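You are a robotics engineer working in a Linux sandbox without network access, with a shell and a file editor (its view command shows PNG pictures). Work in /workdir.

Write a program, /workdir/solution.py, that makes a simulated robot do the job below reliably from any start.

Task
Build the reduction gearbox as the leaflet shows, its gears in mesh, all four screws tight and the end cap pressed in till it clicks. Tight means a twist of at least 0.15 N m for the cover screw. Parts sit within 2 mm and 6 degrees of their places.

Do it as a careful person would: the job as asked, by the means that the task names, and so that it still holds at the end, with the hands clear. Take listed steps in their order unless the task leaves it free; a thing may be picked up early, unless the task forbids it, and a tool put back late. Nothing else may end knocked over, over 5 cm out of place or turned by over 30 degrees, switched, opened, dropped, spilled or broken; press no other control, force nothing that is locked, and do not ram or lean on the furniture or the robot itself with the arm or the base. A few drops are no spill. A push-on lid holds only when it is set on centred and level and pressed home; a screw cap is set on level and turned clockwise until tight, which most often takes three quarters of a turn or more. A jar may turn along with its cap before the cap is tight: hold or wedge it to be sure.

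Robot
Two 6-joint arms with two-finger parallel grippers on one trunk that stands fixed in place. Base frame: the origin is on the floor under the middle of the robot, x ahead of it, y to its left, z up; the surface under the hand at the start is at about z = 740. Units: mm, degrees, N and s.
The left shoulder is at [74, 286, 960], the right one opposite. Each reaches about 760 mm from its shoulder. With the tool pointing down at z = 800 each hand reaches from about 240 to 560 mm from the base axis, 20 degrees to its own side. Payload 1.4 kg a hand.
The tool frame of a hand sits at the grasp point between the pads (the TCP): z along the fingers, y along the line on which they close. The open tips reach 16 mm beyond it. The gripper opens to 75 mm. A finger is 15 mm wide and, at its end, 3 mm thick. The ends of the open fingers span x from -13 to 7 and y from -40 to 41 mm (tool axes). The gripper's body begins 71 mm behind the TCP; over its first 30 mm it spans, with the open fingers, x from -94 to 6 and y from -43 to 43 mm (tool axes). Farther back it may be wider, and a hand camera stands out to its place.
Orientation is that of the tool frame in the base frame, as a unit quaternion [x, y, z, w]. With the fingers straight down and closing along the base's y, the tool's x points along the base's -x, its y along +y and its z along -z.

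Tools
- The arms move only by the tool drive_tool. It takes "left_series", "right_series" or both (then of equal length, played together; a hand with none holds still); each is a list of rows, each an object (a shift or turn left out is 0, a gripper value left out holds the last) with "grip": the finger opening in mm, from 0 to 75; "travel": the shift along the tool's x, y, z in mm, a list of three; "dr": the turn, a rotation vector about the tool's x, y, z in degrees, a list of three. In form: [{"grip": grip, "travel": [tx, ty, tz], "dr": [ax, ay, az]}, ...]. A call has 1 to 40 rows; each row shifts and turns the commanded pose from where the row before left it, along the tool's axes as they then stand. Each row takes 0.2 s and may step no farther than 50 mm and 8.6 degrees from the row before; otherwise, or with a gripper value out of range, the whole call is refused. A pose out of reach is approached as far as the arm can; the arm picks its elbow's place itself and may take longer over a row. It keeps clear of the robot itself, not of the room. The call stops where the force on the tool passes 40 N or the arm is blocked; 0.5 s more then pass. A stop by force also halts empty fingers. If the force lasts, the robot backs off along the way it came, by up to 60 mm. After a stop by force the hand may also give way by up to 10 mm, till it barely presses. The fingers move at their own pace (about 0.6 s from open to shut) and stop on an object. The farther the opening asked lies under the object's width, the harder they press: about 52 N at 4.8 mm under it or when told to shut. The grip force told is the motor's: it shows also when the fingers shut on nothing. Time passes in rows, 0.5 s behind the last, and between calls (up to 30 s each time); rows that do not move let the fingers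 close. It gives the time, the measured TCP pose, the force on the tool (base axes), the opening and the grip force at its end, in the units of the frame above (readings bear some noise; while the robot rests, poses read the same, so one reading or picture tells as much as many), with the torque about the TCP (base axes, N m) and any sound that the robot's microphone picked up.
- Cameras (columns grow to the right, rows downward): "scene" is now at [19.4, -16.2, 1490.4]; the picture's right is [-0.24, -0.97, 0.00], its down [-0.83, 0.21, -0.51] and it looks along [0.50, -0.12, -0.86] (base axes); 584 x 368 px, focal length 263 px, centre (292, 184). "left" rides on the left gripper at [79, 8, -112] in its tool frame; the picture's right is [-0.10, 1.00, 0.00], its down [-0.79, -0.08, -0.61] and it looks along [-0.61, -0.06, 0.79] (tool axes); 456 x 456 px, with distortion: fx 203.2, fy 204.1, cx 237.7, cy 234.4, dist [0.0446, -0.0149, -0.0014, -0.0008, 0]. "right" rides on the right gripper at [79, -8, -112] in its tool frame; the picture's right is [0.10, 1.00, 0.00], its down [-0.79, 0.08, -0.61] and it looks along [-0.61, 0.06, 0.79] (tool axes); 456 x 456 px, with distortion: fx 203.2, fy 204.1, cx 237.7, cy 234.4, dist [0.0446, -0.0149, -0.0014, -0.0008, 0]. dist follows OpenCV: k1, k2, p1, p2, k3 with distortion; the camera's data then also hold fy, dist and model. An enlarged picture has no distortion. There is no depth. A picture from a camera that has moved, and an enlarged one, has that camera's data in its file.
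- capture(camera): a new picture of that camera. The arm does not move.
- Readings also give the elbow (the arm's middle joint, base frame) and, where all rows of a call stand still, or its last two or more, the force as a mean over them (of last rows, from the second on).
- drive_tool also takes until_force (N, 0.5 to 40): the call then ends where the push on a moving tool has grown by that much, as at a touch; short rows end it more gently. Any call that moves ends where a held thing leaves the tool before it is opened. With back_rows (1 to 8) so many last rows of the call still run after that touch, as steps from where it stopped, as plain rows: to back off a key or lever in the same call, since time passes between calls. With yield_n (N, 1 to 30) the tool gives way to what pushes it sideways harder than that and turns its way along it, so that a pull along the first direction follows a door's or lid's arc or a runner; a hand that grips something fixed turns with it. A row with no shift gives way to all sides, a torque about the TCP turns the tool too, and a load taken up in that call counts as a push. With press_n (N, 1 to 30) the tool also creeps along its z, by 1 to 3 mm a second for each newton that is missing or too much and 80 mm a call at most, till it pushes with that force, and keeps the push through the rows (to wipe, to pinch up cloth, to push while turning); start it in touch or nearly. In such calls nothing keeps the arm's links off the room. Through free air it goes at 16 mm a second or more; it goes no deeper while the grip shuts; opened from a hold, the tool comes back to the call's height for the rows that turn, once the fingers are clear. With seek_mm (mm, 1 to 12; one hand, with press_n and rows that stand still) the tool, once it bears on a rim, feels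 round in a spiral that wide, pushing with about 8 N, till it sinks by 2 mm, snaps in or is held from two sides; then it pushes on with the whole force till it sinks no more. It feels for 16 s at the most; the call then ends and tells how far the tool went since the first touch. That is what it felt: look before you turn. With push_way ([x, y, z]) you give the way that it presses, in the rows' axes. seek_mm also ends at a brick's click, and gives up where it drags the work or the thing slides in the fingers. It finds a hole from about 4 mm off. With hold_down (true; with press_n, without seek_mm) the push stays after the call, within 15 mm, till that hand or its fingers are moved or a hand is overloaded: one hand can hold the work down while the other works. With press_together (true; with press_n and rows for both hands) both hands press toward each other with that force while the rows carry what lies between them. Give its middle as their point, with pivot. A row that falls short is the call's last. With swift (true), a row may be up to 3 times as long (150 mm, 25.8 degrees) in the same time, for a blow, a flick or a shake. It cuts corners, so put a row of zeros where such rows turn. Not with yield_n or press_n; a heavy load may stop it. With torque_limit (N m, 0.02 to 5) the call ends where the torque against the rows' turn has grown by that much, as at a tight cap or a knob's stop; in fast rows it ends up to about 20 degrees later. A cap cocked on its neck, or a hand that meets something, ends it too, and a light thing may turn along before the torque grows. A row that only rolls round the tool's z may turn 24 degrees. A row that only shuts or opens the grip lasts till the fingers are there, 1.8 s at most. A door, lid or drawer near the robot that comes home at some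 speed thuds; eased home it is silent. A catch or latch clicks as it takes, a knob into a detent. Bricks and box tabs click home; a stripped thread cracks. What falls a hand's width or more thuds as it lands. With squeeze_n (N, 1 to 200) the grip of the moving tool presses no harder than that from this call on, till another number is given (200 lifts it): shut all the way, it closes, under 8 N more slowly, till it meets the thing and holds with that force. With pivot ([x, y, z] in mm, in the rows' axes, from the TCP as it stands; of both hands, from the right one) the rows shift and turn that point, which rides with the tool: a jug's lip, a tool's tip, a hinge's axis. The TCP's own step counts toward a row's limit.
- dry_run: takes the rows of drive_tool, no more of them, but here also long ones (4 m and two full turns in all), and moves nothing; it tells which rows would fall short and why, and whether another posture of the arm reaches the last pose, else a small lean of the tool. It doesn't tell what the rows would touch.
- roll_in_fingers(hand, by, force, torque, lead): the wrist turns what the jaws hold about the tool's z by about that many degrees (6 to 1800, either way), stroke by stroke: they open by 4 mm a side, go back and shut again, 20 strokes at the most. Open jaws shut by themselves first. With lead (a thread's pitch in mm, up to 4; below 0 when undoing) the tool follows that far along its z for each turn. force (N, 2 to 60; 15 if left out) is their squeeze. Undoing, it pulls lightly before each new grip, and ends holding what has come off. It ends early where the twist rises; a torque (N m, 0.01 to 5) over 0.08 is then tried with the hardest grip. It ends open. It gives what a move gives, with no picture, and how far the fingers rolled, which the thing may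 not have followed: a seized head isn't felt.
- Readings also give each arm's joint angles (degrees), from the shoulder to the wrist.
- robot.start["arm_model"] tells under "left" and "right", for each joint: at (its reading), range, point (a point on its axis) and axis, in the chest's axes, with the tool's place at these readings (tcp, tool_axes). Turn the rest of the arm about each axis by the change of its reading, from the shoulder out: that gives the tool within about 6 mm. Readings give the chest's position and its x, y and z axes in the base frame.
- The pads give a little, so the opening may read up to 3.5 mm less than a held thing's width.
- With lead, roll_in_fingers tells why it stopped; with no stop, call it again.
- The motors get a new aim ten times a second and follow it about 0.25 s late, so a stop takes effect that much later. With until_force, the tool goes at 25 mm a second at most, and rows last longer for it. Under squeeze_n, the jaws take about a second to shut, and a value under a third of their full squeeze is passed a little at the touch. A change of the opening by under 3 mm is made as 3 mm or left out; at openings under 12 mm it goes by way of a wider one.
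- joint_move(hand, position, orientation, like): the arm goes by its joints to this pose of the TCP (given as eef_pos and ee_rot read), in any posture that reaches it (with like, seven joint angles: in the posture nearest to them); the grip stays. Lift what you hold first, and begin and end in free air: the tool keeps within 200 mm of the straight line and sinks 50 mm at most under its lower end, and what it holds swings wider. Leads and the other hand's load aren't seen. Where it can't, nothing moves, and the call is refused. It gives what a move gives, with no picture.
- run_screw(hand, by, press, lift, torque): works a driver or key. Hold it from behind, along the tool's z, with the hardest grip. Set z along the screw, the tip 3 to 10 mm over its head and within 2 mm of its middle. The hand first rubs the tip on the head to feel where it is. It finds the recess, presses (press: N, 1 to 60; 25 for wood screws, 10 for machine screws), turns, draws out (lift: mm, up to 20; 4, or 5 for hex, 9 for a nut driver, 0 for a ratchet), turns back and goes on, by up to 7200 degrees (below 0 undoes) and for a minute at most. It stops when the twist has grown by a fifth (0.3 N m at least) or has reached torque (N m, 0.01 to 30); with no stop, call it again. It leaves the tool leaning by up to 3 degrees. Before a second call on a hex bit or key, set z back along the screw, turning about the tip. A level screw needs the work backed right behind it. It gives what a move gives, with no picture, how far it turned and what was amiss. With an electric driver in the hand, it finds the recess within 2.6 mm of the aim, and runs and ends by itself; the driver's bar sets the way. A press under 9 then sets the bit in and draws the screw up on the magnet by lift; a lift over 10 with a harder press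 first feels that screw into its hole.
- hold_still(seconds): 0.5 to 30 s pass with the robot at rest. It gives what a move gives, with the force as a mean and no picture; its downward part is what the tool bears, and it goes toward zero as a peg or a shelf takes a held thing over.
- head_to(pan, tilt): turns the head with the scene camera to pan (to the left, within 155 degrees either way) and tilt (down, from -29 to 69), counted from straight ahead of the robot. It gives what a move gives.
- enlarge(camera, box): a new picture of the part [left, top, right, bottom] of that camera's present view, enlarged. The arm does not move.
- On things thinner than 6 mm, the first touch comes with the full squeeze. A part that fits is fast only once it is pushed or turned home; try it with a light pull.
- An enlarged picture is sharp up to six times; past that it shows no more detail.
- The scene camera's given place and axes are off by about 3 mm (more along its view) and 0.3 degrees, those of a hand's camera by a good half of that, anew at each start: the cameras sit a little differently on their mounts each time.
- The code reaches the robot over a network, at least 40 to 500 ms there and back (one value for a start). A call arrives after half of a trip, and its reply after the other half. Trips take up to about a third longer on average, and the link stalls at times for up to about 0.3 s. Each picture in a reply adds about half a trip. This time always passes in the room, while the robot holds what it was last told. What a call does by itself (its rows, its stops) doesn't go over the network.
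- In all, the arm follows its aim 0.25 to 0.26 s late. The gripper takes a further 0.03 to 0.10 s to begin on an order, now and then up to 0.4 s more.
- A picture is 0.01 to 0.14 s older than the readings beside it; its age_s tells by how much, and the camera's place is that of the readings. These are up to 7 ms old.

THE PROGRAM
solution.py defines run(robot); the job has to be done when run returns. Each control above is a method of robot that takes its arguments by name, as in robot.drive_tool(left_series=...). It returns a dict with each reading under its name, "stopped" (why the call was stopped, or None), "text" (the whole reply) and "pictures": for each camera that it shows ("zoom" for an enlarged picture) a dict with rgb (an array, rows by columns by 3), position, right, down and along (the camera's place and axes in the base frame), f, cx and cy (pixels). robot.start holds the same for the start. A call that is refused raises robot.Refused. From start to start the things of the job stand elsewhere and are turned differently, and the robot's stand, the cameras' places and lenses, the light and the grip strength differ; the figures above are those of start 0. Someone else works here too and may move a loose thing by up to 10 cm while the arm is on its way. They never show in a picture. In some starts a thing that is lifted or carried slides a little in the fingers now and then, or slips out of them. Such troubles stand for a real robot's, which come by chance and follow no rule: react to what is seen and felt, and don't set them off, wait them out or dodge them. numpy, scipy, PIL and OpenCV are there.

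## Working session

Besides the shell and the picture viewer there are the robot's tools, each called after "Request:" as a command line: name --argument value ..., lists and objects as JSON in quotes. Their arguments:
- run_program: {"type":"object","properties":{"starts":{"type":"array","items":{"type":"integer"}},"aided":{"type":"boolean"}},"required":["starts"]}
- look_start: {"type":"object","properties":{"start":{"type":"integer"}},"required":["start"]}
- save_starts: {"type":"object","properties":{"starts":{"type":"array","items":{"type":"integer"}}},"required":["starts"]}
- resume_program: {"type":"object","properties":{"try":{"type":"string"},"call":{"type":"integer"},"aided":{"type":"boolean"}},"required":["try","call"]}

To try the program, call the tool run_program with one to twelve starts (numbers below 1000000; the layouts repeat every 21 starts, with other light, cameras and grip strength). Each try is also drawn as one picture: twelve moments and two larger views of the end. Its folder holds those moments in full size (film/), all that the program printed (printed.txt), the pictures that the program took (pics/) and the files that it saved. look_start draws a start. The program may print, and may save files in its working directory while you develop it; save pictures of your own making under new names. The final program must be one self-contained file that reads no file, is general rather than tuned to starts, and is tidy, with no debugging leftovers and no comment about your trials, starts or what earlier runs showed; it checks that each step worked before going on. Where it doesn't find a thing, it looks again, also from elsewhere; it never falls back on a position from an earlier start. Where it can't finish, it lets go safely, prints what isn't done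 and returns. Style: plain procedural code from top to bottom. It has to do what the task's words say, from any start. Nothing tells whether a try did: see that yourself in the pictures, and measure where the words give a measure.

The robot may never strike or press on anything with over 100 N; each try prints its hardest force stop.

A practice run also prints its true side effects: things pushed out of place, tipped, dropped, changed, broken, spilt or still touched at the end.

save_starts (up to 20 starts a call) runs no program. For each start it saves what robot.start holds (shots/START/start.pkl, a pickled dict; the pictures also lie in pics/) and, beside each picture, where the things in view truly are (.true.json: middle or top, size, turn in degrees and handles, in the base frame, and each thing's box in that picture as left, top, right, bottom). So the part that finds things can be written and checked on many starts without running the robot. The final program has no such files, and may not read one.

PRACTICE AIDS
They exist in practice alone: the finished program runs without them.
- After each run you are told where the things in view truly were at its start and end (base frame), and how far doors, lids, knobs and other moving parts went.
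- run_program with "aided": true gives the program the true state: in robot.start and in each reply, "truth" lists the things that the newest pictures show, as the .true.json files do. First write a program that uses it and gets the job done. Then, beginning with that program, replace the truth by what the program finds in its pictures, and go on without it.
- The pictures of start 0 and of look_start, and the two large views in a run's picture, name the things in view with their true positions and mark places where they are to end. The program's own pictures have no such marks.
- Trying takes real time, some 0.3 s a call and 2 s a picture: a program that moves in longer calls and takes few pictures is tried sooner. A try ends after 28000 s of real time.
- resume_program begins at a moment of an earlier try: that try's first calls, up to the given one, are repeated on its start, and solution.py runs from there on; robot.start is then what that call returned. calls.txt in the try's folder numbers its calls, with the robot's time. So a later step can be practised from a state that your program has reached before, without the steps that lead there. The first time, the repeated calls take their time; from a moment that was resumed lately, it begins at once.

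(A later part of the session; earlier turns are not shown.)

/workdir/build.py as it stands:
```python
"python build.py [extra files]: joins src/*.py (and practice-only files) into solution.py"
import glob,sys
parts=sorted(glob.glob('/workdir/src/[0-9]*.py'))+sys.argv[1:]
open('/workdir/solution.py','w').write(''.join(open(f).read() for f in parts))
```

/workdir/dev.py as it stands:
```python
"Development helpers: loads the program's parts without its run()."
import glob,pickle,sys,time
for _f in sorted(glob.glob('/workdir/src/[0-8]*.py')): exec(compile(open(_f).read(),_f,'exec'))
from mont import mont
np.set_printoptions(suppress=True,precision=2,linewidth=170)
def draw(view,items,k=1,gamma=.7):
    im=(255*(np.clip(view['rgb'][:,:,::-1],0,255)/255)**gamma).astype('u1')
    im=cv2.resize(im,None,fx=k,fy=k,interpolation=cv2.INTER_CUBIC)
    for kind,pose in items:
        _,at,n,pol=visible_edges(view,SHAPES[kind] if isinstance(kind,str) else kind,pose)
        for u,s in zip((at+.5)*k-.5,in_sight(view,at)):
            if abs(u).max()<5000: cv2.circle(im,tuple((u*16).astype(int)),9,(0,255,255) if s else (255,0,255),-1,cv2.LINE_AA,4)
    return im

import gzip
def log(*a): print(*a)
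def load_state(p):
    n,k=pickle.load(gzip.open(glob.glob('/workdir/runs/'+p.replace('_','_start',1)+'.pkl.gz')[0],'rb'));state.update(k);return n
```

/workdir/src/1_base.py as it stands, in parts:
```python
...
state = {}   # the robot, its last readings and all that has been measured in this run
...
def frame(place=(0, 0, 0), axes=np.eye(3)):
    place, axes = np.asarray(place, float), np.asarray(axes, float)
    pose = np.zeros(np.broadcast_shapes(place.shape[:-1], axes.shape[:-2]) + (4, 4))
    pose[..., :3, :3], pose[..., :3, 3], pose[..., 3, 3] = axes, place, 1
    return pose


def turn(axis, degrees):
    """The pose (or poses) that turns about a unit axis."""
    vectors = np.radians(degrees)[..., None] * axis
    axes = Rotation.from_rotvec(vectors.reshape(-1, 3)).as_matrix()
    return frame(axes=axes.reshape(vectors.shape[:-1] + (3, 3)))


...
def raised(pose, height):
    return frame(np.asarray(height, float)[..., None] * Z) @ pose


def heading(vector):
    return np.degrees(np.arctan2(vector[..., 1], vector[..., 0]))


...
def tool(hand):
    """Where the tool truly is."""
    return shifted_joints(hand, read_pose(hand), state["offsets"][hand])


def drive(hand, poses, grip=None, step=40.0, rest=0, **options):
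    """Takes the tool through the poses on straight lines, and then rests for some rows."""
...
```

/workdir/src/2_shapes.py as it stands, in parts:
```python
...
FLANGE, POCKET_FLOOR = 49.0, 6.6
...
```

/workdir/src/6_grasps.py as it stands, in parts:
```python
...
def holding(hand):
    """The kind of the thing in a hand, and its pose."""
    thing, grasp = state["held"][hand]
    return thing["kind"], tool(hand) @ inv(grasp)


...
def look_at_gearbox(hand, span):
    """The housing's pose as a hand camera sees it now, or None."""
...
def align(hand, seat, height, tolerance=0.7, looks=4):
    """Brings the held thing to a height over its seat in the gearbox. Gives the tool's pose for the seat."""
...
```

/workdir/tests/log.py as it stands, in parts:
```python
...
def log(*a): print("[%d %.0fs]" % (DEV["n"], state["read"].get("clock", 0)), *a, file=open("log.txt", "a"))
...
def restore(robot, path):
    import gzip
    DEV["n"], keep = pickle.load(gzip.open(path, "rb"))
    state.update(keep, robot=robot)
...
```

```bash
cd /workdir; ls runs/015_start35 runs/015_start35/film; cat runs/015_start35/log.txt | tail -70
```

```text
runs/015_start35:
bearings.pkl.gz
calls.txt
film
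film.png
fits.pkl
log.txt
over_cluster.pkl.gz
over_output.pkl.gz
over_pinion.pkl.gz
pics
printed.txt
shafts.pkl.gz
solution.py

runs/015_start35/film:
00_0s.png
01_24s.png
02_45s.png
03_65s.png
04_91s.png
05_109s.png
06_121s.png
07_146s.png
08_175s.png
09_209s.png
10_247s.png
11_277s.png
[109 188s]   miss [ -0.45   0.23 -40.17] [-0.15 -0.07 -0.18]
[111 192s]  look gearbox q 0.80 [ 0.06  0.39 -0.07  0.67  0.46  0.  ]
[111 192s]   miss [-0.73  0.65 -1.59] [-0.16  0.56  0.17]
[113 194s]  look gearbox q 0.80 [ 0.77  0.29 -0.15  0.74  0.42  0.2 ]
[113 194s]   miss [-0.44  0.65  0.5 ] [-0.04  0.01  0.23]
[115 196s]  look gearbox q 0.82 [-0.99  0.44 -0.33  0.61  0.15  0.04]
[115 196s]   miss [-0.2  -0.09  0.53] [ 0.24 -0.12  0.28]
[115 196s] saved over_output
[116 199s] down at [375.9 148.2 818.7] F [-0.1, 0.0, 0.5] mean [0.11, -0.33, 1.32] T [-0.03, -0.07, 0.0] open 10.9 50.9
[116 199s] part at [44.33  0.51  6.04] lean 0.9
[119 203s]  look gearbox q 0.79 [-1.61  0.97 -0.19  0.58  0.34 -0.3 ]
[120 203s]  look output q 0.86 [ 0.06  0.56 -0.3   0.48  0.06  0.  ]
[120 203s] RESULT output [45.22 -0.52  6.3 ] lean 0.5 want [45.  -0.   6.6]
[120 203s] PLAN cluster left 1.74 tilt 42 [684.58 434.84 740.33]
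[122 209s]  look cluster q 0.90 [-0.02  4.2   1.19  0.26  0.08 -0.  ]
[124 210s]  look cluster q 0.75 [-0.76  0.56 -0.31 -0.04 -0.1   0.  ]
[126 212s]  look cluster q 0.77 [-0.2   1.27 -0.29  0.03  0.02 -0.  ]
[129 217s] picked True 16.2 [-3.64  0.01 -2.28  0.11 -0.65  0.01]
[131 222s]  look cluster q 0.75 [ 0.15 -0.85 -0.17 -0.99 -0.34 -0.  ]
[131 222s] in hand True 16.2
[132 222s]  look gearbox q 0.91 [ 0.48 -2.71  0.86 -0.01  0.25  0.57]
[133 222s]  look gearbox q 0.87 [-0.2  -0.11  0.81 -0.04  0.26 -0.07]
[133 222s]   miss [12.03 -4.03 -1.14] [-0.12 -2.53  1.05]
[135 225s]  look gearbox q 0.89 [-1.69  0.96  0.94 -0.02  0.3  -0.1 ]
[135 225s]   miss [-0.16 -1.88  0.44] [ 0.18 -0.23 -0.23]
[136 225s]  look gearbox q 0.89 [-0.19  0.1   0.93  0.    0.28  0.01]
[136 225s]   miss [ -0.25  -2.03 -38.58] [ 0.2  -0.21 -0.22]
[138 229s]  look gearbox q 0.95 [-0.32  0.46  1.56 -0.35  0.15  0.1 ]
[138 229s]   miss [-2.57 -0.32  1.09] [-0.06 -0.1   0.1 ]
[140 231s]  look gearbox q 0.96 [-0.26 -0.43  1.76 -0.35  0.18 -0.12]
[140 231s]   miss [-0.21  0.4   0.59] [-0.12 -0.1   0.34]
[140 231s] saved over_cluster
[141 234s] down at [373.1 102.  806.9] F [-2.9, 1.4, 0.7] mean [-2.36, 1.74, 1.33] T [0.08, 0.11, -0.05] open 16.2 50.2
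[141 234s] part at [-0.4  -0.91  8.19] lean 0.6
[142 236s] turn at [374.4 100.6 807. ] F [-1.8, 3.2, -0.3] mean [-2.36, 1.74, 1.33] T [-0.01, 0.02, -0.05] open 16.2 50.1
[142 236s] part at [-0.03 -2.91  8.44] lean 1.1
[143 237s] turn at [377.8 101.4 807.3] F [-0.1, -0.6, -1.9] mean [-2.36, 1.74, 1.33] T [0.01, -0.05, 0.03] open 16.2 49.3
[143 237s] part at [-3.13 -6.26  8.75] lean 2.0
[144 239s] turn at [375.6 100.1 806.8] F [1.4, 1.5, -0.7] mean [-2.36, 1.74, 1.33] T [-0.01, -0.07, -0.06] open 16.2 49.8
[144 239s] part at [-2.65 -4.23  8.25] lean 1.5
[147 242s]  look gearbox q 0.92 [ 0.83 -0.24  0.76  0.06  0.25  0.01]
[148 242s]  look cluster q 0.90 [ 1.98  0.23 -0.36  0.16  0.04  0.  ]
[148 242s] RESULT cluster [-0.79 -1.83  6.24] lean 0.2 want [0.  0.  6.6]
[148 242s] PLAN pinion left 1.31 tilt 35 [651.5  208.25 740.  ]
[150 247s]  look pinion q 0.85 [ 2.1   0.78 -1.4   0.36 -0.33 -0.  ]
[152 249s]  look pinion q 0.79 [ 0.3   0.99  0.17 -0.07 -0.28 -0.  ]
[154 253s] picked True 10.7 [ 0.17 -0.86  1.01  0.12  0.06  0.01]
[156 257s]  look pinion q 0.74 [-0.46 -0.17  0.41  0.57 -0.09  0.  ]
[156 257s] in hand True 10.7
[157 257s]  look gearbox q 0.94 [-1.44  0.03  1.1   0.05 -0.09  0.38]
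[158 257s]  look gearbox q 0.95 [ 0.06  0.    1.05 -0.   -0.1   0.02]
[158 257s]   miss [ 6.16 -4.68 -1.81] [-1.03 -0.74  0.5 ]
[160 260s]  look gearbox q 0.94 [ 0.65 -0.87  1.23 -0.02 -0.21  0.14]
[160 260s]   miss [-0.09  0.65 -1.43] [-0.04  0.27  0.36]
[161 260s]  look gearbox q 0.94 [ 0.15 -0.01  1.21 -0.03 -0.2  -0.  ]
[161 260s]   miss [ -0.1    0.77 -40.45] [-0.05  0.26  0.36]
[163 264s]  look gearbox q 0.96 [ 0.14 -0.28  0.32 -0.16  0.24 -0.21]
[163 264s]   miss [0.12 0.09 0.16] [-0.45  0.09  0.04]
[163 264s] saved over_pinion
[164 267s] down at [387.7  49.1 824.6] F [-1.4, 0.3, 7.2] mean [-1.55, 1.02, 8.45] T [0.07, 0.13, 0.02] open 10.7 49.9
[164 267s] part at [-56.31  -8.38  13.47] lean 2.8
[165 269s] turn at [390.   50.1 823.9] F [-2.4, 0.4, 11.0] mean [-1.55, 1.02, 8.45] T [0.08, 0.18, -0.07] open 10.7 49.4
[165 269s] part at [-55.55 -11.95  12.89] lean 3.5
[166 271s] turn at [388.2  50.2 822.5] F [-1.5, -0.4, 13.5] mean [-1.55, 1.02, 8.45] T [0.04, 0.07, 0.1] open 10.7 49.9
[166 271s] part at [-55.58  -9.32  11.47] lean 3.2
[167 272s] turn at [388.   51.6 822. ] F [-2.1, -0.9, 14.2] mean [-1.55, 1.02, 8.45] T [-0.08, 0.0, -0.06] open 10.7 50.1
[167 272s] part at [-52.64  -8.67  10.83] lean 2.0
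[170 276s]  look gearbox q 0.90 [-0.05  0.29  0.52 -0.31  0.53 -0.49]
[171 276s]  look pinion q 0.34 None
[171 276s] saved shafts
```

View /workdir/start0/pics/000_scene.png

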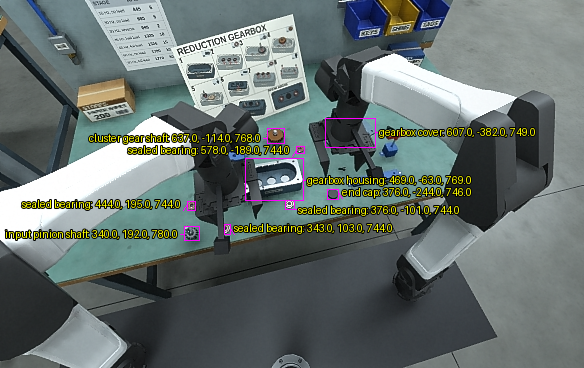

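```bash
cd /workdir; python show.py 015_35 149 156 163 170 k1.6 c2; ls runs/015_start35/pics | tail -12
```

```text
188_zoom.json
188_zoom.png
191_zoom.json
191_zoom.png
192_zoom.json
192_zoom.png
194_zoom.json
194_zoom.png
202_zoom.json
202_zoom.png
203_zoom.json
203_zoom.pngTraceback (most recent call last):
  File "/workdir/show.py", line 31, in <module>
    else: ims.append(overlay(run,int(a),k))
                     ~~~~~~~^^^^^^^^^^^^^^
  File "/workdir/show.py", line 12, in overlay
    f=files(run)[n]
      ~~~~~~~~~~^^^
KeyError: 149
```

View /workdir/v/a.png

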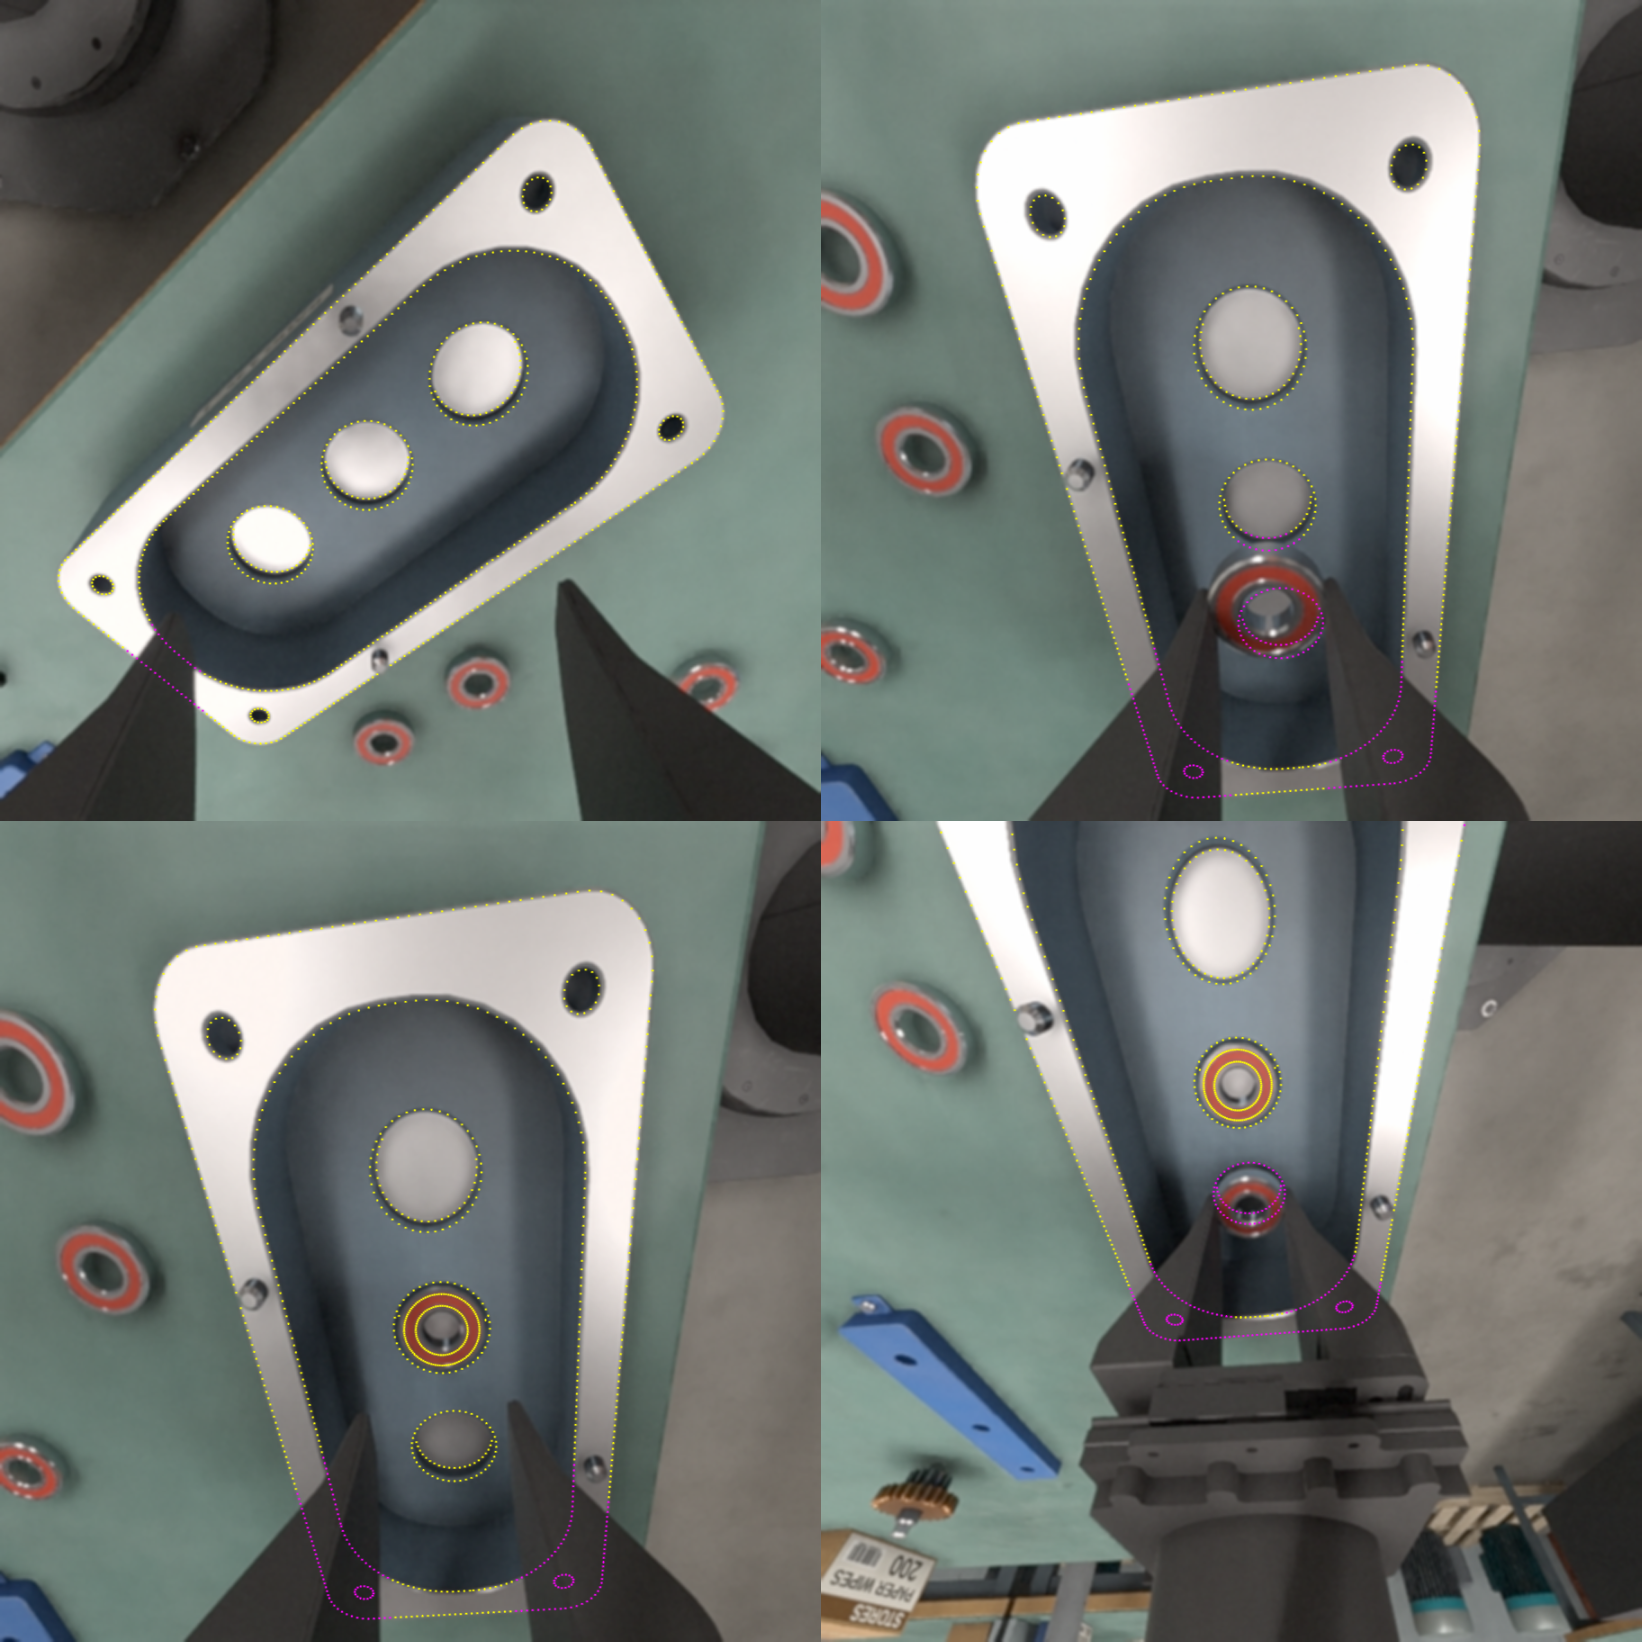

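```bash
cd /workdir; python show.py 015_35 122 156 163 171 k1.2 c2
```

```text
(no output)
```

View /workdir/v/a.png

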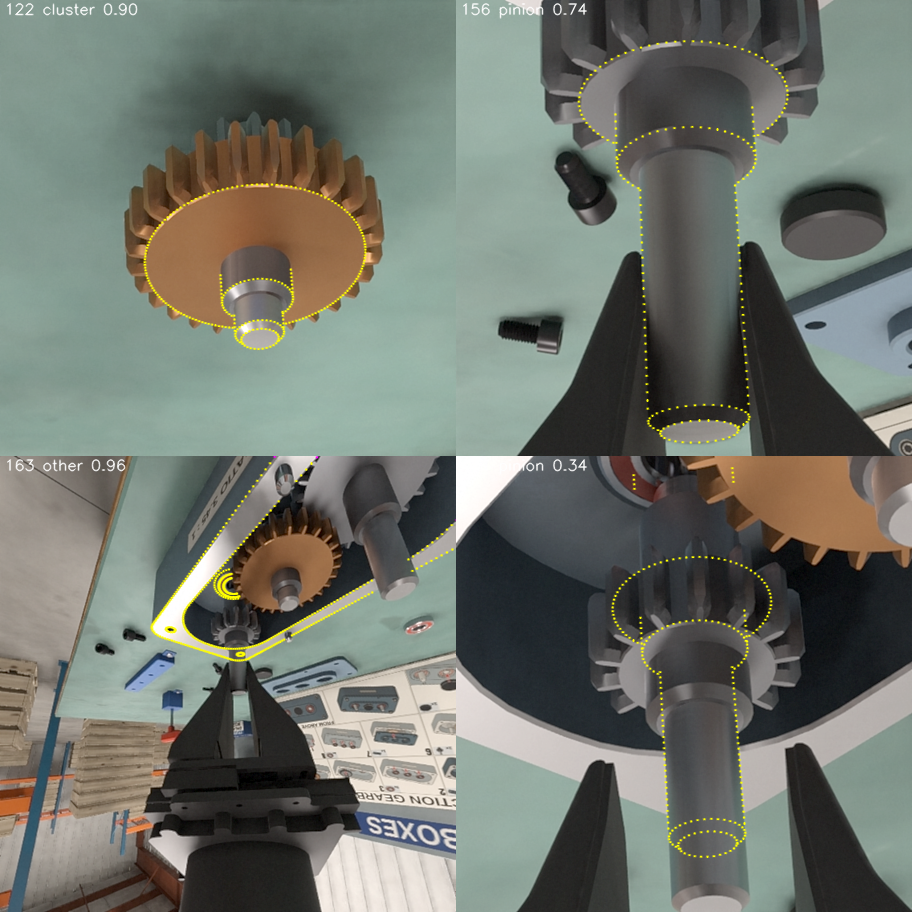

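```bash
cd /workdir; cat > tests/b.py <<'E'
def spun(seat, a): return seat @ turn(Z, a)
@guarded
def run(robot):
    restore(robot, "/workdir/runs/015_start35/over_pinion.pkl.gz")
    hand = "left"; seat = frame([-45, 0, POCKET_FLOOR])
    seat = seat @ turn(Z, heading((inv(state["housing"]["pose"]) @ holding(hand)[1])[:3, 0]))
    for a in (0, 9, 18, 6, -3, -12, -5, 4):
        s = spun(seat, a)
        S = align(hand, s, 16)
        log("TRY", a)
        base = holding(hand)[1]
        for h in (13, 10.5, 8, 5, 2, 0):
            before = tool(hand)
            want = raised(before, h - (16 if h == 13 else last)); last = h
            drive(hand, [want], step=3, rest=1)
            err = (tool(hand) - want)[:3, 3]
            log("   h", h, "err", err, "tot", (holding(hand)[1] - base)[:3, 3], state["read"][hand + "_contact_force"])
            if norm((holding(hand)[1] - base)[:2, 3]) > 4.5: break
        look_at_gearbox(hand, 6)
        drive(hand, [raised(tool(hand), 16 - last)], step=5, rest=1)
E
python build.py tests/log.py tests/b.py
```

```text
(no output)
```

Request:
resume_program --try "015_start35" --call 163

```text
start 35: the program ran to its end; ended at 372 s after 82 calls; force stops 0; side effects: gb input is still touched; picture: runs/016_start35/film.png
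truly, at the start (base frame, mm): gearbox housing middle [380.0, 93.0, 769.0], turned -89.0 degrees; sealed bearing middle [548.0, 143.0, 744.0], turned -41.0 degrees; sealed bearing middle [486.0, 18.0, 744.0], turned 74.0 degrees; sealed bearing middle [468.0, 260.0, 744.0], turned -33.0 degrees; sealed bearing middle [485.0, 69.0, 744.0], turned -78.0 degrees; sealed bearing middle [384.0, 322.0, 744.0], turned 75.0 degrees; sealed bearing middle [604.0, 133.0, 744.0], turned 98.0 degrees; output shaft middle [427.0, 492.0, 780.0], turned -99.0 degrees; cluster gear shaft middle [694.0, 418.0, 768.0], turned -47.0 degrees; input pinion shaft middle [655.0, 193.0, 780.0], turned 80.0 degrees; gearbox cover middle [655.0, -59.0, 749.0], turned 86.0 degrees; end cap middle [559.0, -78.0, 746.0], turned 104.0 degrees; cover screw middle [480.0, -106.0, 745.0], turned 100.0 degrees; cover screw middle [349.0, -87.0, 745.0], turned -67.0 degrees; cover screw middle [330.0, -143.0, 745.0], turned -93.0 degrees; cover screw middle [532.0, -210.0, 745.0], turned 166.0 degrees
truly, at the end (base frame, mm): gearbox housing middle [380.0, 93.0, 769.0], turned -89.0 degrees; sealed bearing middle [381.0, 48.0, 751.0], turned -66.0 degrees; sealed bearing middle [380.0, 93.0, 751.0], turned 98.0 degrees; sealed bearing middle [384.0, 322.0, 744.0], turned 75.0 degrees; sealed bearing middle [604.0, 133.0, 744.0], turned 98.0 degrees; output shaft middle [379.0, 138.0, 788.0], turned -151.0 degrees; cluster gear shaft middle [381.0, 93.0, 776.0], turned -72.0 degrees; input pinion shaft middle [380.0, 48.0, 803.0], turned 57.0 degrees; gearbox cover middle [655.0, -59.0, 749.0], turned 86.0 degrees; end cap middle [559.0, -78.0, 746.0], turned 104.0 degrees; cover screw middle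 [480.0, -106.0, 745.0], turned 100.0 degrees; cover screw middle [349.0, -87.0, 745.0], turned -67.0 degrees; cover screw middle [330.0, -143.0, 745.0], turned -93.0 degrees; cover screw middle [532.0, -210.0, 745.0], turned 166.0 degrees; red hex key middle [490.0, -290.0, 796.0], turned -90.0 degrees
```

```bash
cd /workdir; grep -v "miss\|look" runs/016_start35/log.txt
```

```text
[164 264s] TRY 0
[165 267s]    h 13 err [ 0.29 -0.08  0.43] tot [ 0.29  0.03 -2.57] [-0.7, 0.1, -0.9]
[166 268s]    h 10.5 err [ 1.21 -0.8   0.95] tot [ 1.69 -1.14 -4.12] [-1.0, -0.8, 0.8]
[167 270s]    h 8 err [ 0.52 -0.61  1.45] tot [ 2.4  -2.12 -5.16] [-0.7, -0.8, 1.1]
[168 271s]    h 5 err [ 1.14 -1.31  1.23] tot [ 3.74 -4.08 -6.91] [0.2, -0.2, 2.0]
[177 281s] TRY 9
[178 283s]    h 13 err [-0.22  0.31  0.11] tot [-0.23  0.31 -2.89] [0.1, -0.7, 0.2]
[179 284s]    h 10.5 err [-0.11 -0.09  0.01] tot [-0.33  0.22 -5.38] [0.5, 0.6, -0.2]
[180 286s]    h 8 err [-0.3  -0.09  0.51] tot [-0.63  0.13 -7.37] [0.6, 1.0, -0.7]
[181 287s]    h 5 err [ 0.27  0.22 -0.17] tot [ -0.37   0.46 -10.54] [0.9, 1.2, -1.2]
[182 289s]    h 2 err [0.67 0.02 0.02] tot [  0.17   0.51 -13.52] [-1.7, 2.2, -0.7]
[183 290s]    h 0 err [0.16 0.71 0.12] tot [  0.36   1.32 -15.4 ] [0.0, -0.7, -0.7]
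[186 293s] TRY 18
[187 295s]    h 13 err [0.47 0.41 1.69] tot [ 0.6   0.37 -1.3 ] [-2.3, 1.7, -0.3]
[188 296s]    h 10.5 err [-0.02  0.11  0.31] tot [ 0.58  0.48 -3.5 ] [-0.3, 0.0, -0.2]
[189 298s]    h 8 err [-0.09 -0.48 -0.29] tot [ 0.49 -0.01 -6.28] [-1.4, 0.9, -0.7]
[190 299s]    h 5 err [-0.13  0.41  0.11] tot [ 0.36  0.36 -9.17] [1.0, 0.4, -0.2]
[191 301s]    h 2 err [-0.4  -0.29 -0.18] tot [ -0.03   0.11 -12.35] [0.5, 0.6, -0.7]
[192 302s]    h 0 err [ 0.17  0.41 -0.09] tot [  0.13   0.52 -14.45] [-2.0, 1.0, -0.5]
[195 305s] TRY 6
[196 307s]    h 13 err [-0.1  -0.1   1.99] tot [-0.14 -0.24 -1.01] [-0.5, -0.2, -0.5]
[197 308s]    h 10.5 err [-0.03  0.42 -0.47] tot [-0.13  0.31 -3.98] [0.0, 1.2, 0.3]
[198 310s]    h 8 err [ 0.68  0.02 -0.29] tot [ 0.53  0.29 -6.78] [-0.4, -0.7, -0.1]
[199 311s]    h 5 err [-0.39 -0.49  0.41] tot [ 0.15 -0.16 -9.36] [-0.4, 0.0, -1.5]
[200 312s]    h 2 err [0.37 0.42 0.62] tot [  0.55   0.35 -11.74] [-1.4, -0.5, -0.5]
[201 314s]    h 0 err [ 0.19 -0.28 -0.78] tot [  0.58   0.16 -14.52] [0.9, -0.6, 0.1]
[204 316s] TRY -3
[205 319s]    h 13 err [ 0.2  -0.39  1.41] tot [ 0.21 -0.39 -1.59] [-0.6, -0.9, -0.2]
[206 320s]    h 10.5 err [-0.32  0.31 -0.09] tot [-0.12 -0.08 -4.18] [-0.1, 0.0, -0.9]
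[207 322s]    h 8 err [-0.4  -0.48 -0.97] tot [-0.63 -0.49 -7.66] [2.3, -1.7, -2.4]
[208 323s]    h 5 err [0.58 0.01 0.8 ] tot [ 0.08 -0.51 -9.86] [0.3, -0.8, 0.2]
[209 324s]    h 2 err [-0.3  -0.29 -0.48] tot [ -0.22  -0.8  -13.34] [-0.2, 0.0, 0.3]
[210 326s]    h 0 err [ 0.39 -0.29 -0.09] tot [  0.17  -1.08 -15.43] [-0.5, -0.1, -1.7]
[217 333s] TRY -12
[218 336s]    h 13 err [-0.63  0.32  0.46] tot [-0.97  0.65 -2.54] [-0.3, -0.5, 0.5]
[219 337s]    h 10.5 err [ 0.42 -0.5   0.55] tot [-0.21 -0.18 -4.48] [-0.6, -0.4, -0.1]
[220 338s]    h 8 err [ 0.62 -0.78  0.19] tot [ 0.58 -1.01 -6.79] [0.5, -0.4, -0.2]
[221 340s]    h 5 err [0.18 0.01 0.32] tot [ 0.63 -0.93 -9.47] [-1.1, 0.4, -1.6]
[222 341s]    h 2 err [-0.33  0.02 -0.87] tot [  0.2   -0.81 -13.34] [0.6, -1.0, -0.7]
[223 343s]    h 0 err [0.19 0.01 0.21] tot [  0.34  -0.82 -15.13] [0.6, -0.5, -0.1]
[226 346s] TRY -5
[227 348s]    h 13 err [-0.42  0.4   1.71] tot [-0.42  0.4  -1.29] [0.7, -0.5, -0.8]
[228 349s]    h 10.5 err [ 0.42 -0.49  0.18] tot [ 0.26 -0.28 -3.61] [-0.3, 0.3, 0.3]
[229 350s]    h 8 err [ 0.59 -0.28  0.11] tot [ 0.85 -0.56 -6.01] [-0.3, -0.8, -0.9]
[230 352s]    h 5 err [0.45 0.71 0.41] tot [ 1.26  0.17 -8.59] [0.4, 0.0, -0.4]
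[231 353s]    h 2 err [-0.4  -0.39  0.11] tot [  0.92  -0.2  -11.48] [-1.1, 0.2, -0.8]
[232 355s]    h 0 err [ 0.19 -0.09  0.71] tot [  1.07  -0.27 -12.77] [-0.5, -0.5, -0.6]
[237 360s] TRY 4
[238 362s]    h 13 err [-0.01 -0.    0.79] tot [-0.06 -0.13 -2.2 ] [-0.7, 0.4, -0.8]
[239 363s]    h 10.5 err [-0.31  0.02 -0.37] tot [-0.32  0.02 -5.08] [-0.9, 1.7, -0.3]
[240 365s]    h 8 err [-0.6  -0.2  -0.29] tot [-1.15 -0.29 -7.86] [-0.2, 0.8, -0.6]
[241 366s]    h 5 err [0.68 0.11 0.6 ] tot [ -0.35  -0.26 -10.26] [0.5, -0.5, 0.0]
[242 368s]    h 2 err [0.39 0.22 1.  ] tot [  0.38  -0.02 -12.26] [0.3, 0.5, 0.8]
[243 369s]    h 0 err [-0.11 -0.18 -0.96] tot [  0.2    0.02 -15.23] [-1.1, 1.0, -1.4]
```

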